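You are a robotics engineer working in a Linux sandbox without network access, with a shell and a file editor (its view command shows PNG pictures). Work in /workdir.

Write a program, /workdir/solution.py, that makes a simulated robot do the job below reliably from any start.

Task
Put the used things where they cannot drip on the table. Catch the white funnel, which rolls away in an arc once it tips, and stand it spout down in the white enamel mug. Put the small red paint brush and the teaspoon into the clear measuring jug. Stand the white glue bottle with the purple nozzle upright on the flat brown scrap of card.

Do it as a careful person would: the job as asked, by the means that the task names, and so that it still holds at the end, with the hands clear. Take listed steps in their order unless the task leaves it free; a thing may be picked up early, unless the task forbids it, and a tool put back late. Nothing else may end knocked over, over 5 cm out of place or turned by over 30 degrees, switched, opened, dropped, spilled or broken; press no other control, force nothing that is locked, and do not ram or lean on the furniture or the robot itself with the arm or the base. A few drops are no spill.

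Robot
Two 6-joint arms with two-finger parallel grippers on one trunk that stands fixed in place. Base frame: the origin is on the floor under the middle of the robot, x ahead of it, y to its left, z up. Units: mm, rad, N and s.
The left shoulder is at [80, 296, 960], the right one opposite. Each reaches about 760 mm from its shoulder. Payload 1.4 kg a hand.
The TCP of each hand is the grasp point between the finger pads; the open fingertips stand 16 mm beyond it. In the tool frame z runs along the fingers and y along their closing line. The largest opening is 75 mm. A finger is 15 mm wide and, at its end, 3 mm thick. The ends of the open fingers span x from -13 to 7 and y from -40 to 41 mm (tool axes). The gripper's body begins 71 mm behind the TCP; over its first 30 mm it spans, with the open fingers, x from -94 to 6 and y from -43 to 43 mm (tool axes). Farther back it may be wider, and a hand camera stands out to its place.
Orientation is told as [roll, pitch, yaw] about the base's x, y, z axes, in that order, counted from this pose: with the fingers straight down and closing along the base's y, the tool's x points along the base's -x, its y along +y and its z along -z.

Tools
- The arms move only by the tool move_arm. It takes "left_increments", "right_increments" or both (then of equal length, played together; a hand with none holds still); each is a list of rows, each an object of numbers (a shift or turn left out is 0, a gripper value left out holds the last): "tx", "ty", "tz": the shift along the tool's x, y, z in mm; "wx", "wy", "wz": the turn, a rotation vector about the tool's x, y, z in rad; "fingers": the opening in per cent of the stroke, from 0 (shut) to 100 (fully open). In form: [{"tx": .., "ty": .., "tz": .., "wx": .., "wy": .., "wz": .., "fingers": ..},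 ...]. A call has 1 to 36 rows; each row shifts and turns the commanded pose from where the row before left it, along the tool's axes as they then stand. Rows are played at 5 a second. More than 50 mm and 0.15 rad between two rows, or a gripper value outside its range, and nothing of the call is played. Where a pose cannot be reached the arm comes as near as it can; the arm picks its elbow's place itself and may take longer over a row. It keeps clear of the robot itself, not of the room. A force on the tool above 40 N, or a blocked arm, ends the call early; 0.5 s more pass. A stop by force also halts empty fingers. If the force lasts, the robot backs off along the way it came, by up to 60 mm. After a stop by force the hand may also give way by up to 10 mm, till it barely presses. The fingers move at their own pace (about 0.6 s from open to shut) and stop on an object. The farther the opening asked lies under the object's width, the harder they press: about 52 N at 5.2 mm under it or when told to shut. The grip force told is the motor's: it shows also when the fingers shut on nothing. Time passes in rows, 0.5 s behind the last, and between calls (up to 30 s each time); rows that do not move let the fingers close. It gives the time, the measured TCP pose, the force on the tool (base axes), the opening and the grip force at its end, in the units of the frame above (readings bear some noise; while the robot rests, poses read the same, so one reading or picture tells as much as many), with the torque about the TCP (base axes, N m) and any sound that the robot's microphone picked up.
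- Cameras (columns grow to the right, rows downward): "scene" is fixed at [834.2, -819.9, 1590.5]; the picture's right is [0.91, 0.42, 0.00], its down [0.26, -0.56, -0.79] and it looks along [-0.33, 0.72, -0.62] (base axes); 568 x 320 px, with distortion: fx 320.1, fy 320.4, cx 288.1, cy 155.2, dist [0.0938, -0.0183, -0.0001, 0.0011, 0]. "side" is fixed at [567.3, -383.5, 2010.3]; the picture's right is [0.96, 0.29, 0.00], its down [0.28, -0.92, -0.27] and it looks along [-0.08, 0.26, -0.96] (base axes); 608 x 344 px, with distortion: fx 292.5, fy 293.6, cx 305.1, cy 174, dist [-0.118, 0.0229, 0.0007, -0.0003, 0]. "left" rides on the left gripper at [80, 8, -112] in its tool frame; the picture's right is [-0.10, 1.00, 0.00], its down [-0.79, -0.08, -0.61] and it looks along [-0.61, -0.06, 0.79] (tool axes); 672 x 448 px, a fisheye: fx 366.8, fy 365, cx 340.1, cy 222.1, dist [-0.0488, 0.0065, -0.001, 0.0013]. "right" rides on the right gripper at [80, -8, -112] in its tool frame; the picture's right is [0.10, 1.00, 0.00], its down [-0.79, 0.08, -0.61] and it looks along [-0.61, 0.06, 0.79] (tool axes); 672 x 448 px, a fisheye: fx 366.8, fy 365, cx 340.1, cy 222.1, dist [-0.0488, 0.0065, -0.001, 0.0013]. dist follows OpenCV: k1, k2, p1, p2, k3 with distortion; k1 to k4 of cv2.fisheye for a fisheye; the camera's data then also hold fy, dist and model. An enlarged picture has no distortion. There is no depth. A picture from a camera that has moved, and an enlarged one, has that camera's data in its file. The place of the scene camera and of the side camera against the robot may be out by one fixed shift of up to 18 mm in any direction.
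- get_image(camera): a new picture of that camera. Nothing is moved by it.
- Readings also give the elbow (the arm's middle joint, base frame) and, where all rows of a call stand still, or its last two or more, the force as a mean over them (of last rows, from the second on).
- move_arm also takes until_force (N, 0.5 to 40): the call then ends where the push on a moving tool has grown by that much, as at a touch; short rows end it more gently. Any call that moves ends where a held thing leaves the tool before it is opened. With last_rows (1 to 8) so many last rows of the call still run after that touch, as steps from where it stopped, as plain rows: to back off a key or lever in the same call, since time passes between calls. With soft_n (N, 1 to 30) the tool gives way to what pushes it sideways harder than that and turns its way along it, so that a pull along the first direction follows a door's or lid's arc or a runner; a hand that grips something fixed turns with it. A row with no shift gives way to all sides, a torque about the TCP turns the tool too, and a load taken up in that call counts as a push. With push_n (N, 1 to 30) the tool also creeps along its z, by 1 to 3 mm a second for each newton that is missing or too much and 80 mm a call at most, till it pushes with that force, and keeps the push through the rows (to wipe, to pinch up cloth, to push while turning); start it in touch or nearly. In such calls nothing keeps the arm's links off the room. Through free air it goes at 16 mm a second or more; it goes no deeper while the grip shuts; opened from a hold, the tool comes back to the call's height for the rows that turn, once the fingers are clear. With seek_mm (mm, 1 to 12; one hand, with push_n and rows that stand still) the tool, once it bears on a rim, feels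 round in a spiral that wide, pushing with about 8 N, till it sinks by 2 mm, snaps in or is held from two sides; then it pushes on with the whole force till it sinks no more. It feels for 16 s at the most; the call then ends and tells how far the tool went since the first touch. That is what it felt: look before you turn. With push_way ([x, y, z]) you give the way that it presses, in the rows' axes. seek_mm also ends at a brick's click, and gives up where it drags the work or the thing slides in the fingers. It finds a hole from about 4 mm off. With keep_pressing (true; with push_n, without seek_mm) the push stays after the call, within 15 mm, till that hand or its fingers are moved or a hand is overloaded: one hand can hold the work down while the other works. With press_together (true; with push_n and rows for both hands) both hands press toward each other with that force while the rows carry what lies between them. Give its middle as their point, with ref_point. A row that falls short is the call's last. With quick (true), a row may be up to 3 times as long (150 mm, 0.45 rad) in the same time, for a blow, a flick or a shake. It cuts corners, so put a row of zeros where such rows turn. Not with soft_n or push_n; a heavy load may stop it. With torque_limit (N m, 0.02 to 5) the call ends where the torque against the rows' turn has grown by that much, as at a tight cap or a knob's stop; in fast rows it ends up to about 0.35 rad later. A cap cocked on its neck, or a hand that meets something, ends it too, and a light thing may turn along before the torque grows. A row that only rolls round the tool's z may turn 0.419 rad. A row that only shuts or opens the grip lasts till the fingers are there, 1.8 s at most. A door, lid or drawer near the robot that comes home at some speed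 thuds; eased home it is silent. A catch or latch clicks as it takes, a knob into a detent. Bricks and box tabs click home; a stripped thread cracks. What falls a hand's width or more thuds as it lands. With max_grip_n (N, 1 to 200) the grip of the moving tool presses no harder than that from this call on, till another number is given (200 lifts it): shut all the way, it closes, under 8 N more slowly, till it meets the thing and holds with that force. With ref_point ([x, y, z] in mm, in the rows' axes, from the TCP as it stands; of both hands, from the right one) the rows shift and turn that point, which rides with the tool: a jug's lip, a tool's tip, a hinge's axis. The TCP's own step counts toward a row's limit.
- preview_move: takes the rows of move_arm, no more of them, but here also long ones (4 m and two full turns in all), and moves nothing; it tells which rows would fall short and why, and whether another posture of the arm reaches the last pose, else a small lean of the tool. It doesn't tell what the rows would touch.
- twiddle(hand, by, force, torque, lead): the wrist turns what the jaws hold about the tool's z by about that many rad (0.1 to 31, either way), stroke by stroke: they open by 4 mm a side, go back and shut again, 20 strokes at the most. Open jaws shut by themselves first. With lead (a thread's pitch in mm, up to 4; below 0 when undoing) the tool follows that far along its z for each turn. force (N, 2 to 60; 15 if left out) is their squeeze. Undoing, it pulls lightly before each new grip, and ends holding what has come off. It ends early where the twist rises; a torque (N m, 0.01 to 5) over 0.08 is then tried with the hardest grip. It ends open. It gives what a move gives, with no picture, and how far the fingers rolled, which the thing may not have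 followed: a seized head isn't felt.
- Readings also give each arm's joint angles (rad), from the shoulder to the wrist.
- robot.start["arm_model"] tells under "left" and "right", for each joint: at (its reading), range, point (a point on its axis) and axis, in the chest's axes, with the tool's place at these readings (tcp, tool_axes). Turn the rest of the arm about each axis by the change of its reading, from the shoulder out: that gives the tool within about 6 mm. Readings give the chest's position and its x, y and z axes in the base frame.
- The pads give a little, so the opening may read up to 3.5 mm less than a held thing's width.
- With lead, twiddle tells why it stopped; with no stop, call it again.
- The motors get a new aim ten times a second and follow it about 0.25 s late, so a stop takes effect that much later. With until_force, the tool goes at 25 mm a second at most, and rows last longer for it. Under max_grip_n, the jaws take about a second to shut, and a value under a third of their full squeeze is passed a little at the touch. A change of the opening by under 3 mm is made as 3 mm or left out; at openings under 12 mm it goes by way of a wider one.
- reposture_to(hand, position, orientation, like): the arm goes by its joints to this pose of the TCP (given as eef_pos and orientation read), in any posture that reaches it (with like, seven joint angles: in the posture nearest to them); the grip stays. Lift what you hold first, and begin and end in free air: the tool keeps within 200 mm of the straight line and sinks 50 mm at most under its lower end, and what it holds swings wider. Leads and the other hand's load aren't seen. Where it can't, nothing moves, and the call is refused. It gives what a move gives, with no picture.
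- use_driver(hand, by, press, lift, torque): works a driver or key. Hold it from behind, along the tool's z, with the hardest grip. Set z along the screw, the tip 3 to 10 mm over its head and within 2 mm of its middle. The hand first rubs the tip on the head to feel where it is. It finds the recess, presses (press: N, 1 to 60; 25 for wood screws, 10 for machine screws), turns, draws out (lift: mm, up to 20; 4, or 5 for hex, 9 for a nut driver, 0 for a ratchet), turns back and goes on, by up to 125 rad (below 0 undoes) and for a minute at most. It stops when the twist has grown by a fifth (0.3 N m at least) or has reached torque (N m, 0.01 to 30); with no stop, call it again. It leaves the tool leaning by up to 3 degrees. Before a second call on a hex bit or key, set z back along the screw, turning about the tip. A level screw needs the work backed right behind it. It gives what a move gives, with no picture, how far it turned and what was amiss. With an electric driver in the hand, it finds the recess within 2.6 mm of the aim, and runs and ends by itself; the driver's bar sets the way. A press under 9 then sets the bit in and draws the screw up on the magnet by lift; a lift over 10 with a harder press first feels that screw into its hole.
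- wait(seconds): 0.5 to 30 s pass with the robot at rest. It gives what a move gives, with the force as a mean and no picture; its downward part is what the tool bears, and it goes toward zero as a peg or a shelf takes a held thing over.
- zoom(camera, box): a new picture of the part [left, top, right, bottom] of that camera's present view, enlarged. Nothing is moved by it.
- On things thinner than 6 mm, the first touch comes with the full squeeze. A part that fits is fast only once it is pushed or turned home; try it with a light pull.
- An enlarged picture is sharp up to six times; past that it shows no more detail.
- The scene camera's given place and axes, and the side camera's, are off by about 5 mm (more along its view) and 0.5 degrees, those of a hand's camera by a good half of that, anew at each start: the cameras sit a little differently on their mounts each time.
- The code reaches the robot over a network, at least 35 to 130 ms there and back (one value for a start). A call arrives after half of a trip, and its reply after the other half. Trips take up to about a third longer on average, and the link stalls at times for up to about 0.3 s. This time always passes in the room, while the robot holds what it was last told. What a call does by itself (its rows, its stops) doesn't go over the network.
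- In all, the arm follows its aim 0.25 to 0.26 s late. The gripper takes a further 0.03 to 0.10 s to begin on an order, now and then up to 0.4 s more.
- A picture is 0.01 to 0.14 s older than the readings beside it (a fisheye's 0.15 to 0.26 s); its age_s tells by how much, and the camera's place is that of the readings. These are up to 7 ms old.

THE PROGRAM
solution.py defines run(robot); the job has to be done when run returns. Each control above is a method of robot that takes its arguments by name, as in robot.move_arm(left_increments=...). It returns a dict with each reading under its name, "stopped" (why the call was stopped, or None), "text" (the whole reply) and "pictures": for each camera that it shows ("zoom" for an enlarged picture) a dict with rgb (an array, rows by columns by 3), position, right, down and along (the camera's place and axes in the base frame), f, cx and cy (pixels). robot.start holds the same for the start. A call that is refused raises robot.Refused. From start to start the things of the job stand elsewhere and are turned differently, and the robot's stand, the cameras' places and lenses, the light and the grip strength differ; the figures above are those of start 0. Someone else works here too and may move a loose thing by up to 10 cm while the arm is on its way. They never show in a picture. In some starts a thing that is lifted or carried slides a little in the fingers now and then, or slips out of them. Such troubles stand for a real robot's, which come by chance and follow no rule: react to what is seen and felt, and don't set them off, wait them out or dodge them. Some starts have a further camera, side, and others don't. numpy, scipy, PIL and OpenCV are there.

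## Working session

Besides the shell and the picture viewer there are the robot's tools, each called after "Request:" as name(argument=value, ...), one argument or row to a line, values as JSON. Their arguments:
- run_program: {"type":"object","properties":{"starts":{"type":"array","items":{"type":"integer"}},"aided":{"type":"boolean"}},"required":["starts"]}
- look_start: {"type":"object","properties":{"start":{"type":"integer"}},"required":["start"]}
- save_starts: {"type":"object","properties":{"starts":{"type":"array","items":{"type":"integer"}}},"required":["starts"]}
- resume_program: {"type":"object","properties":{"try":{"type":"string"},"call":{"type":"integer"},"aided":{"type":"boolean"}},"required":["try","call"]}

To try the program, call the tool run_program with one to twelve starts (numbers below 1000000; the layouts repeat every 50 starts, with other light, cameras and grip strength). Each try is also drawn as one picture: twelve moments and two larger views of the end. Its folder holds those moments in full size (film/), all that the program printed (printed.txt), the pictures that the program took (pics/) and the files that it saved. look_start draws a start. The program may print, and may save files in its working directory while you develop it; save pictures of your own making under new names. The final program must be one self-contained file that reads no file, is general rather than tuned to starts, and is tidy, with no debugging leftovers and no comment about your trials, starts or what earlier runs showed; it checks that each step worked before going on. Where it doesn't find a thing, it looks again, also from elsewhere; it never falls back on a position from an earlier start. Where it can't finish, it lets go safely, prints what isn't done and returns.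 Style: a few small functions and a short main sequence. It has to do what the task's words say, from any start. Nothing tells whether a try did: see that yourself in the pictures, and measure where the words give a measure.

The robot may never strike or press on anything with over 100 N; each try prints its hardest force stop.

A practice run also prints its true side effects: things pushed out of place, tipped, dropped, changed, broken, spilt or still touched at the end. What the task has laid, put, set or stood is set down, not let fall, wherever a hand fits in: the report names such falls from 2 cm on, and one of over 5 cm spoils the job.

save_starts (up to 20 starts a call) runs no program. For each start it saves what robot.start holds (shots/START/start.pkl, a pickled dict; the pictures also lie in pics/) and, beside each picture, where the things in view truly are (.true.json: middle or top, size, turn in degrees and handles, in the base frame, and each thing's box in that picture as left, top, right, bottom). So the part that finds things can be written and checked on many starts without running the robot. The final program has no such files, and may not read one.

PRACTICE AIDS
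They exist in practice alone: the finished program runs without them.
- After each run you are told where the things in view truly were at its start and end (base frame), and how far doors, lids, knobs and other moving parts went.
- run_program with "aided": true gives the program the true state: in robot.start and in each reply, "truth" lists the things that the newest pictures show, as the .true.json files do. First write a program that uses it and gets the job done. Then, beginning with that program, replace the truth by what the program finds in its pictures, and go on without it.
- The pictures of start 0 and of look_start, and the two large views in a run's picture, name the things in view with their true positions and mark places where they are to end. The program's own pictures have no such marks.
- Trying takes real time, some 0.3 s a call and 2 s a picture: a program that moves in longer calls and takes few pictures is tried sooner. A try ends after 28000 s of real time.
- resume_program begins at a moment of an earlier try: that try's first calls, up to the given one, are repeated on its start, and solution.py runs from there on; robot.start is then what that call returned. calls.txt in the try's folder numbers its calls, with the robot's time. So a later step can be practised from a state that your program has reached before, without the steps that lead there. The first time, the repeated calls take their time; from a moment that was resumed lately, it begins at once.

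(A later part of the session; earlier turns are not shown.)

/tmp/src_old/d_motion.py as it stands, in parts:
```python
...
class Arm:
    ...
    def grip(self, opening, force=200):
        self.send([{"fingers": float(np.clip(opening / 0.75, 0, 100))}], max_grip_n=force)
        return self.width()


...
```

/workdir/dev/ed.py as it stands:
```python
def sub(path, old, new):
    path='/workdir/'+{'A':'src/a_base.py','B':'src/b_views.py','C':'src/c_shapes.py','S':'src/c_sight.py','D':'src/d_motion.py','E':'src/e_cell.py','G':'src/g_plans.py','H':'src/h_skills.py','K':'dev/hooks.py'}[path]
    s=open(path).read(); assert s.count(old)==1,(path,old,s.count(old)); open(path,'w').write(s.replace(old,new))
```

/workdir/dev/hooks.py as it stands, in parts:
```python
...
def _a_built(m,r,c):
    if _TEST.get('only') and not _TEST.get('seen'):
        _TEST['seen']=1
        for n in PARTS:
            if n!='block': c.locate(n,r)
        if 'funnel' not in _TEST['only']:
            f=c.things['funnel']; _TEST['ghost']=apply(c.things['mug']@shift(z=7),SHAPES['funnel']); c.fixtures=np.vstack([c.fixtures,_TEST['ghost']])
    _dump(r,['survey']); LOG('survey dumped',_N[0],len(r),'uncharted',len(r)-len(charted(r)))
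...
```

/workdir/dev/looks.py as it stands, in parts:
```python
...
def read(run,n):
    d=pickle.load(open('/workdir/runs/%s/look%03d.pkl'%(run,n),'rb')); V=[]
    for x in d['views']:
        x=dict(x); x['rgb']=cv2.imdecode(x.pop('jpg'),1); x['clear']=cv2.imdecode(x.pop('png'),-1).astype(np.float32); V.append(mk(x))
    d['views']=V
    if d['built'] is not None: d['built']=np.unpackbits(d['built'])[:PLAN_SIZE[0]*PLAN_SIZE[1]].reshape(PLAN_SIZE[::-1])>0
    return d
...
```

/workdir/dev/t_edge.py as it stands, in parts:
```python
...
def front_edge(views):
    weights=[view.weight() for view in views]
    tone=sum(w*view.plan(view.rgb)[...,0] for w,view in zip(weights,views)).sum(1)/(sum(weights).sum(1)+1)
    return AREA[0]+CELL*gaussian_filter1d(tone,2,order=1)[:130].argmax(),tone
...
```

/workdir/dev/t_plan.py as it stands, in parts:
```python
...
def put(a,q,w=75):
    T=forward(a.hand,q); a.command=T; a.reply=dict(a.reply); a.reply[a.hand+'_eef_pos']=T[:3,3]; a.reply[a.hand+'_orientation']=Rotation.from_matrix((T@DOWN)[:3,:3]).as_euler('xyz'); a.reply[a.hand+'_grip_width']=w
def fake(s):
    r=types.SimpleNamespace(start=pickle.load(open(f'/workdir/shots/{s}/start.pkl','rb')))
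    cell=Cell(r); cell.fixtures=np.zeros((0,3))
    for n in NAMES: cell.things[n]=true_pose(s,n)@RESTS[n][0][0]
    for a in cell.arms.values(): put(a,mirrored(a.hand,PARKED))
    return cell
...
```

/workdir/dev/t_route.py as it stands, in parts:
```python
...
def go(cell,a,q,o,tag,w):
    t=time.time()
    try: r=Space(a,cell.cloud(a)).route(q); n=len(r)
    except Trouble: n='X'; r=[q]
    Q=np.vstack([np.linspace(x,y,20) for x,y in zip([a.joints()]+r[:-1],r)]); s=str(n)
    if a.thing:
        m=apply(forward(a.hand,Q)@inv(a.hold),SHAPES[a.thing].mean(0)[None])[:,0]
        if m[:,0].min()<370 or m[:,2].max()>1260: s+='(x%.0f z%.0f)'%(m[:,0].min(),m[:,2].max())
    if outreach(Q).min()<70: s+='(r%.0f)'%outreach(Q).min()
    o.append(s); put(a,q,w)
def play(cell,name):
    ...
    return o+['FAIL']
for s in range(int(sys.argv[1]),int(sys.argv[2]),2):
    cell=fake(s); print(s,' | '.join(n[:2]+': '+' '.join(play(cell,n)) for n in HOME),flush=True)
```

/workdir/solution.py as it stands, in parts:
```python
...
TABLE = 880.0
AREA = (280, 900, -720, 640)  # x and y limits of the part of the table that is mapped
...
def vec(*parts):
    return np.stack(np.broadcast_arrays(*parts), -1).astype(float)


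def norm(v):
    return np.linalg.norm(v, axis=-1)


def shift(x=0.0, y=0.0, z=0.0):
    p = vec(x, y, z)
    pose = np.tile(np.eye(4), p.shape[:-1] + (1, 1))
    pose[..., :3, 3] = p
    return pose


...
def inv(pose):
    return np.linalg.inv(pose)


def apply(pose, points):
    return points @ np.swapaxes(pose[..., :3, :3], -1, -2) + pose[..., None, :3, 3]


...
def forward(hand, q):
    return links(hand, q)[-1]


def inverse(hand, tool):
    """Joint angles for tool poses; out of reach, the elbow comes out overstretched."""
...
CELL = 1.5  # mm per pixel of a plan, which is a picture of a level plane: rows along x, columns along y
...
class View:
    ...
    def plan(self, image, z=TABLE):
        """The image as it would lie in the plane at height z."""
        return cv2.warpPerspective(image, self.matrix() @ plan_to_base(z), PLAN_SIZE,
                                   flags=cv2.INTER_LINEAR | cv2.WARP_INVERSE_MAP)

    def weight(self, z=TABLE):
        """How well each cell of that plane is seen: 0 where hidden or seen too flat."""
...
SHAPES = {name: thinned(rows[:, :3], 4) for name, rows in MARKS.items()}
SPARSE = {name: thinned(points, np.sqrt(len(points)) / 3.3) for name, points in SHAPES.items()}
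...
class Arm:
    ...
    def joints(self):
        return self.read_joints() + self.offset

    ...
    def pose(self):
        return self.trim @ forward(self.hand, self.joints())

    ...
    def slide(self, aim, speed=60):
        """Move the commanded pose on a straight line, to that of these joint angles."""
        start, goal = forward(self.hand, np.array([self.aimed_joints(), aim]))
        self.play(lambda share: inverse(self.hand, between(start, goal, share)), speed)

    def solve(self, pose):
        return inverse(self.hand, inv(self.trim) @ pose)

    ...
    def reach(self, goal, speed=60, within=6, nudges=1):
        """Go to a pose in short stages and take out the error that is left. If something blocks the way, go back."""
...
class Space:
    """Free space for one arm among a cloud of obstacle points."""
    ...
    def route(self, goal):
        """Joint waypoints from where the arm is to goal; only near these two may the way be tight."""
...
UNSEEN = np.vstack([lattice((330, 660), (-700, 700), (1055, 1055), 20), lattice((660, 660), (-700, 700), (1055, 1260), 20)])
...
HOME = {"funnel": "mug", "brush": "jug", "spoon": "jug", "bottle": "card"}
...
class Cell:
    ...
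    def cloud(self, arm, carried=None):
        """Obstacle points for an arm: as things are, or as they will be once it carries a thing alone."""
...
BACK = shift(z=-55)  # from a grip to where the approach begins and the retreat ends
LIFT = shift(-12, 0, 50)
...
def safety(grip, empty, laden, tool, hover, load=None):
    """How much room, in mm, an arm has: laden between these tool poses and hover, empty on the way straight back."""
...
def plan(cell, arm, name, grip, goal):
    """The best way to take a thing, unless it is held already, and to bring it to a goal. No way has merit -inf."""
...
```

```bash
cd /workdir/dev; export OMP_NUM_THREADS=1; cp -r ../src /tmp/src_058; cp ../solution.py /tmp/solution_058.py; python3 - <<'E'
from ed import sub
sub('S','''def built_up(views):''','''def front_edge(views):
    """The x at which the table begins: there its wood rises out of the dark floor."""
    tone = sum(view.weight() * view.plan(view.rgb)[..., 0] for view in views).sum(1)
    tone /= sum(view.weight() for view in views).sum(1) + 1
    return AREA[0] + CELL * gaussian_filter1d(tone, 2, order=1)[:130].argmax()


def built_up(views):''')
sub('D','''    """Free space for one arm among a cloud of obstacle points."""

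    def __init__(self, arm, cloud):
        self.arm, self.tree = arm, cKDTree''','''    """Free space for one arm among a cloud of obstacle points, over a table whose front edge is at some x."""

    def __init__(self, arm, cloud, edge):
        self.arm, self.edge, self.tree = arm, edge, cKDTree''')
sub('D','np.minimum(x - 330, 1290 - z), 18)','np.minimum(x - self.edge, 1290 - z), 18)')
sub('E','''self.chart, self.built, self.fixtures = None, None, UNSEEN''','''self.chart, self.built, self.fixtures, self.edge = None, None, UNSEEN, AREA[0]''')
sub('E','''    def cloud(self, arm, carried=None):
        """Obstacle points for an arm: as''','''    def space(self, arm, carried=None):
        """The free space for an arm: as''')
sub('E','''        return np.vstack([things[~(np.any(floors, 0) & (things[:, 2] < TABLE + 8) & (carried is not None))], skin])
''','''        things = things[~(np.any(floors, 0) & (things[:, 2] < TABLE + 8) & (carried is not None))]
        return Space(arm, np.vstack([things, skin]), self.edge)
''')
sub('E','Space(arm, self.cloud(arm)).route','self.space(arm).route')
sub('E','''            self.built = built_up(fixed + views)
''','''            self.built, self.edge = built_up(fixed + views), front_edge(fixed + views)
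''')
sub('G','''LIFT = shift(-12, 0, 50)
''','')
sub('G','''def raised(arm''','''def lifted(cell, tool):
    """Tool poses raised off the table: away from its front edge if that is near, else toward the robot."""
    return shift(np.clip((cell.edge + 160 - tool[..., 0, 3]) / 4, -12, 15), 0, 50) @ tool


def snag(cell, tool, opening):
    """How many mm too low a fingertip is that has to close in over the table's edge."""
    x, _, z = np.moveaxis(apply(tool, vec([7, -8, 7, -8], np.array([1, 1, -1, -1]) * opening / 2, 16)), -1, 0)
    return ((x < cell.edge + 4) * np.maximum(TABLE + 2 - z, 0)).max(-1) * (x.max(-1) > cell.edge)


def raised(arm''')
sub('G','''Space(arm, cell.cloud(arm)), Space(arm, cell.cloud(arm, name))''','cell.space(arm), cell.space(arm, name)')
sub('G','''            hold, room[0] = inv(pose) @ tool, safety(grip, here, there, tool, LIFT @ tool)
''','''            hold, room[0] = inv(pose) @ tool, safety(grip, here, there, tool, lifted(cell, tool))
            cost = cost + 10 * snag(cell, tool, grip.opening)
''')
sub('G','''        cost = cost + extra + 5 * share * goal.sway
''','''        brink = np.maximum(cell.edge + 40 - apply(base @ down, SPARSE[name])[..., 0].min(-1), 0)
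        cost = cost + extra + 5 * share * goal.sway + 0.3 * brink
''')
sub('G','Space(arm, cell.cloud(arm, name)), Family','cell.space(arm, name), Family')
sub('H','inverse(arm.hand, LIFT @ tool)','inverse(arm.hand, lifted(cell, tool))')
sub('H','job.arm.reach(LIFT @ job.arm.pose())','job.arm.reach(lifted(cell, job.arm.pose()))')
sub('H','''    lifted = shift(z=lift) @ arm.pose()
    arm.slide(arm.solve(lifted))
    arm.slide(arm.solve(lifted @ BACK))''','''    clear = shift(z=lift) @ arm.pose()
    arm.slide(arm.solve(clear))
    arm.slide(arm.solve(clear @ BACK))''')
E
grep -n "cloud\|LIFT" hooks.py ../src/*.py | cut -c1-150
sed -i 's/LIFT@T/lifted(cell,T)/; s/Space(a,cell.cloud(a))/cell.space(a)/' t_plan.py t_route.py
sed -i "s/    for a in cell.arms.values(): put(a,mirrored(a.hand,PARKED))/    cell.edge=cell.things['card'][0,3]-347\n&/" t_plan.py
cat > t_route2.py <<'E'
src=open('t_route.py').read().replace("for s in range(int(sys.argv[1])","if 0:\n  for s in range(int(sys.argv[1])").replace("\n    cell=fake(s); print","\n     cell=fake(s); print")
exec(src)
R=[]
def go(cell,a,q,o,tag,w):
    sp=cell.space(a); sp.edge=cell.edge if MODE else 330
    try: r=sp.route(q)
    except Trouble: r=[q]; o.append('X')
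    if a.thing:
        Q=np.vstack([np.linspace(x,y,30) for x,y in zip([a.joints()]+r[:-1],r)])
        m=apply(forward(a.hand,Q)@inv(a.hold),SHAPES[a.thing].mean(0)[None])[:,0]; sp.edge=0
        room=sp.room(Q); ends=norm(Q[:,None]-Q[[0,-1]]).min(1)>0.5
        R.append((len(r),m[:,0].min()-cell.edge,m[:,2].max()-880,room[ends].min(initial=45),norm(np.diff(Q,axis=0)).sum()))
    put(a,q,w)
MODE=int(sys.argv[3]); lays=0
for s in range(int(sys.argv[1]),int(sys.argv[2]),2):
    cell=fake(s); o=[play(cell,n) for n in HOME]; lays+=sum('tab' in y for x in o for y in x)
    if any('FAIL' in x or 'X' in x for x in o): print(s,o)
print('lays',lays,len(R),'vias, middle from edge, height, room, length'); print(np.percentile(R,[0,5,25,50,75,95,100],axis=0).round(1))
E
time (python3 t_route2.py 0 50 0 > /tmp/o1 & python3 t_route2.py 0 50 1 > /tmp/o2; wait); cat /tmp/o1 /tmp/o2
```

```text
../src/d_motion.py:111:    """Free space for one arm among a cloud of obstacle points, over a table whose front edge is at some x."""
../src/d_motion.py:113:    def __init__(self, arm, cloud, edge):
../src/d_motion.py:114:        self.arm, self.edge, self.tree = arm, edge, cKDTree(np.vstack([cloud, ROBOT_BODY]), 32)
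Still running in the background as job /tmp/bash_jobs.1000/3fbc5531a767 (pid 25262).
```

```bash
cat /tmp/bash_jobs.1000/3fbc5531a767/stdout | tail -24; cat /tmp/bash_jobs.1000/3fbc5531a767/stderr
```

```text
../src/d_motion.py:111:    """Free space for one arm among a cloud of obstacle points, over a table whose front edge is at some x."""
../src/d_motion.py:113:    def __init__(self, arm, cloud, edge):
../src/d_motion.py:114:        self.arm, self.edge, self.tree = arm, edge, cKDTree(np.vstack([cloud, ROBOT_BODY]), 32)
lays 28 153 vias, middle from edge, height, room, length
[[   1.  -135.4   57.5   13.6    0.4]
 [   1.    36.3   58.    18.     1.2]
 [   1.    77.5  187.5   21.7    1.9]
 [   1.   105.4  250.7   30.     2.2]
 [   2.   113.5  313.5   30.     2.5]
 [   2.   147.6  404.9   30.     2.8]
 [   2.   159.6  664.1   45.     3.5]]
lays 26 151 vias, middle from edge, height, room, length
[[  1.    1.   57.5  13.    0.4]
 [  1.   37.3  58.   18.    1.3]
 [  1.   72.2 175.1  25.6   1.9]
 [  1.  104.2 257.1  30.    2.2]
 [  2.  110.6 311.8  30.    2.5]
 [  2.  146.6 427.2  30.    2.9]
 [  2.  169.  640.   45.    3.2]]

real	11m38.802s
user	22m43.387s
sys	0m2.962s
```

```bash
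cd /workdir/dev; sed -i "s/f=c.things\['funnel'\]; _TEST/_TEST/" hooks.py; echo '{"6157":{"only":["spoon"]}}' > test.json; sed -n '86,112p' hooks.py | cut -c1-200; cd ..; ./build.sh; cat build.sh
```

```text
def _a_in(m,r,c,n,*x,**k): LOG('IN_PLACE',n,r,'unknown') if n not in c.things else LOG('IN_PLACE',n,r,'best %.2f'%max([f.match for f in _FITS if f.pose is c.things[n]] or [0]),_vs(n,c.things[n]),'est 
_wrap(_G,'in_place',_a_in,lambda *a,**k:_FITS.clear())
_run=run
import os as _os, json as _js
_TEST=_js.load(open('/workdir/dev/test.json')).get(_os.getcwd().split('start')[-1],{}) if _os.path.exists('/workdir/dev/test.json') else {}
_send=Arm.send
def _ENDX(a,rows):
    p=a.command
    for r in rows: p=p@from_six([r.get(k,0) for k in ('tx','ty','tz','wx','wy','wz')])
    return p[0,3]
def _drop_send(a,rows,end):
    d=_TEST.get('drop')
    if d and a.thing==d[0] and a.grip.make.__name__==d[1] and len(rows)>8 and 'carry' in [f.name for f in _tb.extract_stack()] and (len(d)<4 or _ENDX(a,rows)>d[3]):
        _TEST.pop('drop'); k=int(len(rows)*d[2]); _send(a,rows[:k]+[{'fingers':70}],end); LOG('FORCED DROP at',a.pose()[:3,3])
        a.command=read_pose(a.reply,a.hand); raise Trouble('forced drop')
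    return _send(a,rows,end)
Arm.send=_drop_send
def run(robot):
    LOG(str(_TEST))
    if _TEST.get('only'):
        for n in list(HOME):
            if n not in _TEST['only']: HOME.pop(n)
    if 'left' not in robot.start.get('pictures',{}):
        robot.start['pictures']={}
        for c in ('left','right','scene','side'):
            try: robot.start['pictures'].update(robot.get_image(camera=c)['pictures'])
            except robot.Refused: pass
#!/bin/sh
cd /workdir; if [ "$1" = final ]; then cat src/*.py > solution.py; else cat src/*.py dev/hooks.py > solution.py; fi; python -m py_compile solution.py && rm -rf __pycache__
```

Request:
resume_program(
  try="059_start6157",
  call=442,
  aided=true,
)

```text
start 6157: the program crashed; ended at 632 s after 52 calls; force stops 0; side effects: none; picture: runs/061_start6157/film.png
truly, at the start (base frame, mm): funnel middle [601.0, -27.0, 942.0], turned 3.0 degrees; enamel mug middle [597.0, 279.0, 920.0], turned 155.0 degrees; paint brush middle [475.0, -468.0, 887.0], turned -9.0 degrees; measuring jug middle [589.0, -234.0, 952.0], turned 160.0 degrees; teaspoon middle [422.0, -29.0, 887.0], turned -99.0 degrees; glue bottle middle [423.0, 315.0, 967.0], turned -30.0 degrees; scrap card middle [729.0, 90.0, 881.0], turned -90.0 degrees; sanding block middle [480.0, -650.0, 895.0], turned -90.0 degrees
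truly, at the end (base frame, mm): funnel middle [614.0, 265.0, 946.0], turned -65.0 degrees; enamel mug middle [597.0, 279.0, 920.0], turned 155.0 degrees; paint brush middle [640.0, -241.0, 970.0], turned -179.0 degrees; measuring jug middle [589.0, -234.0, 952.0], turned 160.0 degrees; teaspoon middle [397.0, -74.0, 887.0], turned -85.0 degrees; glue bottle middle [423.0, 315.0, 967.0], turned -30.0 degrees; scrap card middle [729.0, 90.0, 881.0], turned -90.0 degrees
truly, parts that move: cooler latch turns from 0 (shut) to 90 (open) degrees: -0 at the start, -0 to -0 on the way, -0 at the end; tool case clasp turns from 0 (shut) to 75 (open) degrees: 0 at the start, 0 to 0 on the way, 0 at the end; plain end carrying handle turns from 0 (shut) to 168 (open) degrees: -0 at the start, -0 to -0 on the way, -0 at the end; tool case lid turns from 0 (shut) to 105 (open) degrees: -0 at the start, -0 to -0 on the way, -0 at the end; cooler lid turns from 0 (shut) to 100 (open) degrees: -0 at the start, -0 to -0 on the way, -0 at the end
Traceback (most recent call last):
  File "solution.py", line 1666, in run
    try: _run(_Robot(robot))
         ~~~~^^^^^^^^^^^^^^^
  File "solution.py", line 1549, in run
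    attempt(step, cell, name)
    ~~~~~~~^^^^^^^^^^^^^^^^^^
  File "solution.py", line 1538, in attempt
    step(cell, *arguments)
    ~~~~^^^^^^^^^^^^^^^^^^
  File "solution.py", line 1591, in g
    try: r=f(*a,**k)
           ~^^^^^^^^
  File "solution.py", line 1504, in deliver
    update(cell, name)
    ~~~~~~^^^^^^^^^^^^
  File "solution.py", line 1494, in update
    if not (needed <= set(cell.things) and enough(cell.look(), NEARBY) or enough(cell.survey(), FAR)):
                                                                                 ~~~~~~~~~~~^^
  File "solution.py", line 1595, in g
    if after: after(m,r,*a,**k)
              ~~~~~^^^^^^^^^^^^
  File "solution.py", line 1611, in _a_built
    _TEST['ghost']=apply(c.things['mug']@shift(z=7),SHAPES['funnel']); c.fixtures=np.vstack([c.fixtures,_TEST['ghost']])
                         ~~~~~~~~^^^^^^^
KeyError: 'mug'
```

```bash
cd /workdir && cat dev/hooks.py && cat build.sh && wc -l src/*.py
```

```text
# ================= development hooks (not part of the final program)
import pickle as _pk, time as _tm, traceback as _tb
_LOGF=open('log.txt','w'); _N=[0]; _CELL=[None]; _TRUTH={}; _T0=_tm.time()
_NAMES={'funnel':'funnel','mug':'enamel mug','jug':'measuring jug','bottle':'glue bottle','brush':'paint brush','spoon':'teaspoon','card':'scrap card'}
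def _fmt(x):
    if isinstance(x,np.ndarray): return '['+' '.join('%.1f'%v if abs(v)<100 else '%.0f'%v for v in x.ravel())+']'
    if isinstance(x,float): return '%.2f'%x
    return str(x)
def LOG(*a):
    c=_CELL[0]; t=max(x.reply['t'] for x in c.arms.values()) if c else 0
    print('%4.0f %4.0f'%(t,_tm.time()-_T0),*map(_fmt,a),file=_LOGF,flush=True)
def _centre(name,pose):
    p=SHAPES[name]; return apply(pose,((p.min(0)+p.max(0))/2)[None])[0]
def _vs(name,pose):
    t=_TRUTH.get(_NAMES[name])
    if not t: return ''
    return 'err '+_fmt(_centre(name,pose)-np.array(t['centre']))+' true tilt %s yaw %s low %.0f'%(t['tilt'],t['yaw'],t['foot_top_z'][0]-880)
class _Robot:
    def __init__(s,r): s._r=r; s.start=r.start; s.Refused=r.Refused
    def __getattr__(s,k):
        f=getattr(s._r,k)
        def g(**kw):
            r=f(**kw); t=r.get('truth') if k in('zoom','get_image') else None
            if t: _TRUTH.update({x['name']:x for x in (t['things'] if isinstance(t,dict) else t)})
            if k=='move_arm':
                for key in r:
                    if 'sound' in key or 'heard' in key: LOG('   SOUND',key,r[key])
            return r
        return g
def _dump(views,tag):
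    c=_CELL[0]; _N[0]+=1
    vs=[{**{k:v for k,v in x.__dict__.items() if k not in('cues','rgb','clear')},'jpg':cv2.imencode('.jpg',x.rgb,[1,96,cv2.IMWRITE_JPEG_SAMPLING_FACTOR,cv2.IMWRITE_JPEG_SAMPLING_FACTOR_444])[1],'png':cv2.imencode('.png',np.clip(x.clear,0,FAR).astype(np.uint16))[1]} for x in views]
    _pk.dump(dict(tag=tag,views=vs,truth=dict(_TRUTH),things=dict(c.things),done=set(c.done),built=None if c.built is None else np.packbits(c.built),arms={h:dict(pose=a.pose(),joints=a.joints(),offset=a.offset,mount=a.mount,thing=a.thing,hold=a.hold,width=a.width()) for h,a in c.arms.items()}),open('look%03d.pkl'%_N[0],'wb'))
def _wrap(owner,key,after=None,before=None):
    f=getattr(owner,key) if isinstance(owner,type) else owner[key]
    def g(*a,**k):
        m=before(*a,**k) if before else None
        try: r=f(*a,**k)
        except Trouble as e:
            if not getattr(e,'told',0): LOG('!! TROUBLE in',key,':',e); e.told=1
            raise
        if after: after(m,r,*a,**k)
        return r
    if isinstance(owner,type): setattr(owner,key,g)
    else: owner[key]=g
_G=globals()
_wrap(Cell,'__init__',lambda m,r,c,robot:_CELL.__setitem__(0,c))
def _a_look(m,r,c,*a):
    tag=[f.name for f in _tb.extract_stack() if f.name not in('g','_a_look','<lambda>')][-2:]
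    _dump(r,tag); LOG('  look',_N[0],*tag,len(r),*[('%s %s'%(h[0],_fmt(x.pose()[:3,3]-forward(h,x.joints())[:3,3])) if v.charted else h[0]+' --') for (h,x),v in zip(c.arms.items(),r)])
_wrap(Cell,'look',_a_look,lambda *a:_TRUTH.clear())
def _a_built(m,r,c):
    if _TEST.get('only') and not _TEST.get('seen'):
        _TEST['seen']=1
        for n in PARTS:
            if n!='block': c.locate(n,r)
        if 'funnel' not in _TEST['only']:
            _TEST['ghost']=apply(c.things['mug']@shift(z=7),SHAPES['funnel']); c.fixtures=np.vstack([c.fixtures,_TEST['ghost']])
    _dump(r,['survey']); LOG('survey dumped',_N[0],len(r),'uncharted',len(r)-len(charted(r)))
_wrap(Cell,'survey',_a_built)
_LAST=[]
_wrap(_G,'fit_resting',lambda m,r,*a:_LAST.append(r))
def _b_loc(c,n,v,*a): _LAST.clear(); return c.things.get(n)
def _a_loc(old,r,c,n,v,*a):
    if not r: return LOG('   locate',n,'UNSEEN',*[float(f.match) for f in _LAST[:1]],'best %.2f'%max(f.match for f in _LAST))
    ms=[f.match for f in _LAST if f.pose is c.things[n]]; far=[f.match for f in _LAST if norm(middle(n,f.pose)-middle(n,c.things[n]))>25]
    LOG('   locate',n,float(ms[0]),'first %.2f false %.2f'%(_LAST[0].match,max(far,default=0)) if len(_LAST)>1 else '','moved %.1f'%norm(middle(n,old)-middle(n,c.things[n])) if old is not None else middle(n,c.things[n]),_vs(n,c.things[n]))
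_wrap(Cell,'locate',_a_loc,_b_loc)
_FITS=[]
_wrap(_G,'fit',lambda m,r,*a,**k:_FITS.append(r))
def _b_hold(a,v): _FITS.clear(); return a.hold
def _a_hold(old,r,a,v):
    c=_CELL[0]
    d=to_six(inv(a.hold)@old); LOG('   hold',a.thing,'w',float(a.width()),'m',' '.join('%.2f'%f.match for f in _FITS),'change',d[:3],np.degrees(d[3:]),_vs(a.thing,c.where(a.thing)),'est tilt %.0f'%np.degrees(np.arccos(np.clip(c.where(a.thing)[2,2],-1,1))))
_wrap(_G,'check_hold',_a_hold,_b_hold)
_wrap(_G,'displacement',lambda m,r,n,p,v,*x:(LOG('   displ',*[x.camera for x in v][:3],float(_FITS[-2].match),float(_FITS[-1].match),r.pose[:3,3]),_FITS.clear()))
def _a_plan(m,r,c,*a):
    if r.merit>-np.inf: LOG(' plan',r.name,r.arm.hand,r.grip.make.__name__,r.goal.base or r.goal.rise,float(r.merit),'tool z',(c.where(r.name)@r.hold)[:3,2],(frame(c,r.goal)@r.down@r.hold)[:3,2],'down',(frame(c,r.goal)@r.down)[:3,3],(frame(c,r.goal)@r.down)[:3,2])
_wrap(_G,'plan',_a_plan)
_wrap(Arm,'reach',lambda m,r,a,goal,*x:LOG('    reach',a.hand[0],goal[:3,3]-a.pose()[:3,3],'gap %.1f'%gap(goal,a.pose()),'bias',np.degrees(a.aimed_joints()-a.joints())))
_wrap(Arm,'fingers',lambda m,r,a,o:LOG('    fingers',a.hand[0],o,float(a.width())))
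_wrap(Arm,'heed'); _wrap(Space,'route',lambda m,r,*a:LOG('    route',len(r)))
for _k in ('rake','take','pick_up','give_up','put_down','carry','set_down','hand_over','let_go','deliver','choose'):
    _wrap(_G,_k,None,lambda *a,_k=_k,**k:LOG(_k.upper(),*[x for x in a if isinstance(x,str)],*[(x.arm.hand,x.grip.make.__name__,x.goal.base) for x in a if isinstance(x,Plan)]))
def _a_in(m,r,c,n,*x,**k): LOG('IN_PLACE',n,r,'unknown') if n not in c.things else LOG('IN_PLACE',n,r,'best %.2f'%max([f.match for f in _FITS if f.pose is c.things[n]] or [0]),_vs(n,c.things[n]),'est tilt %.0f'%np.degrees(np.arccos(np.clip(c.things[n][2,2],-1,1))))
_wrap(_G,'in_place',_a_in,lambda *a,**k:_FITS.clear())
_run=run
import os as _os, json as _js
_TEST=_js.load(open('/workdir/dev/test.json')).get(_os.getcwd().split('start')[-1],{}) if _os.path.exists('/workdir/dev/test.json') else {}
_send=Arm.send
def _ENDX(a,rows):
    p=a.command
    for r in rows: p=p@from_six([r.get(k,0) for k in ('tx','ty','tz','wx','wy','wz')])
    return p[0,3]
def _drop_send(a,rows,end):
    d=_TEST.get('drop')
    if d and a.thing==d[0] and a.grip.make.__name__==d[1] and len(rows)>8 and 'carry' in [f.name for f in _tb.extract_stack()] and (len(d)<4 or _ENDX(a,rows)>d[3]):
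        _TEST.pop('drop'); k=int(len(rows)*d[2]); _send(a,rows[:k]+[{'fingers':70}],end); LOG('FORCED DROP at',a.pose()[:3,3])
        a.command=read_pose(a.reply,a.hand); raise Trouble('forced drop')
    return _send(a,rows,end)
Arm.send=_drop_send
def run(robot):
    LOG(str(_TEST))
    if _TEST.get('only'):
        for n in list(HOME):
            if n not in _TEST['only']: HOME.pop(n)
    if 'left' not in robot.start.get('pictures',{}):
        robot.start['pictures']={}
        for c in ('left','right','scene','side'):
            try: robot.start['pictures'].update(robot.get_image(camera=c)['pictures'])
            except robot.Refused: pass
    if _TEST.get('noside'): robot.start['pictures'].pop('side',None)
    try: _run(_Robot(robot))
    except BaseException: LOG(_tb.format_exc()); raise
    import resource; LOG('END rss MB',resource.getrusage(0).ru_maxrss//1024)
#!/bin/sh
cd /workdir; if [ "$1" = final ]; then cat src/*.py > solution.py; else cat src/*.py dev/hooks.py > solution.py; fi; python -m py_compile solution.py && rm -rf __pycache__
  168 src/a_base.py
  209 src/b_views.py
   98 src/c_shapes.py
  191 src/c_sight.py
  160 src/d_motion.py
  201 src/e_cell.py
  227 src/g_plans.py
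  298 src/h_skills.py
 1552 total
```

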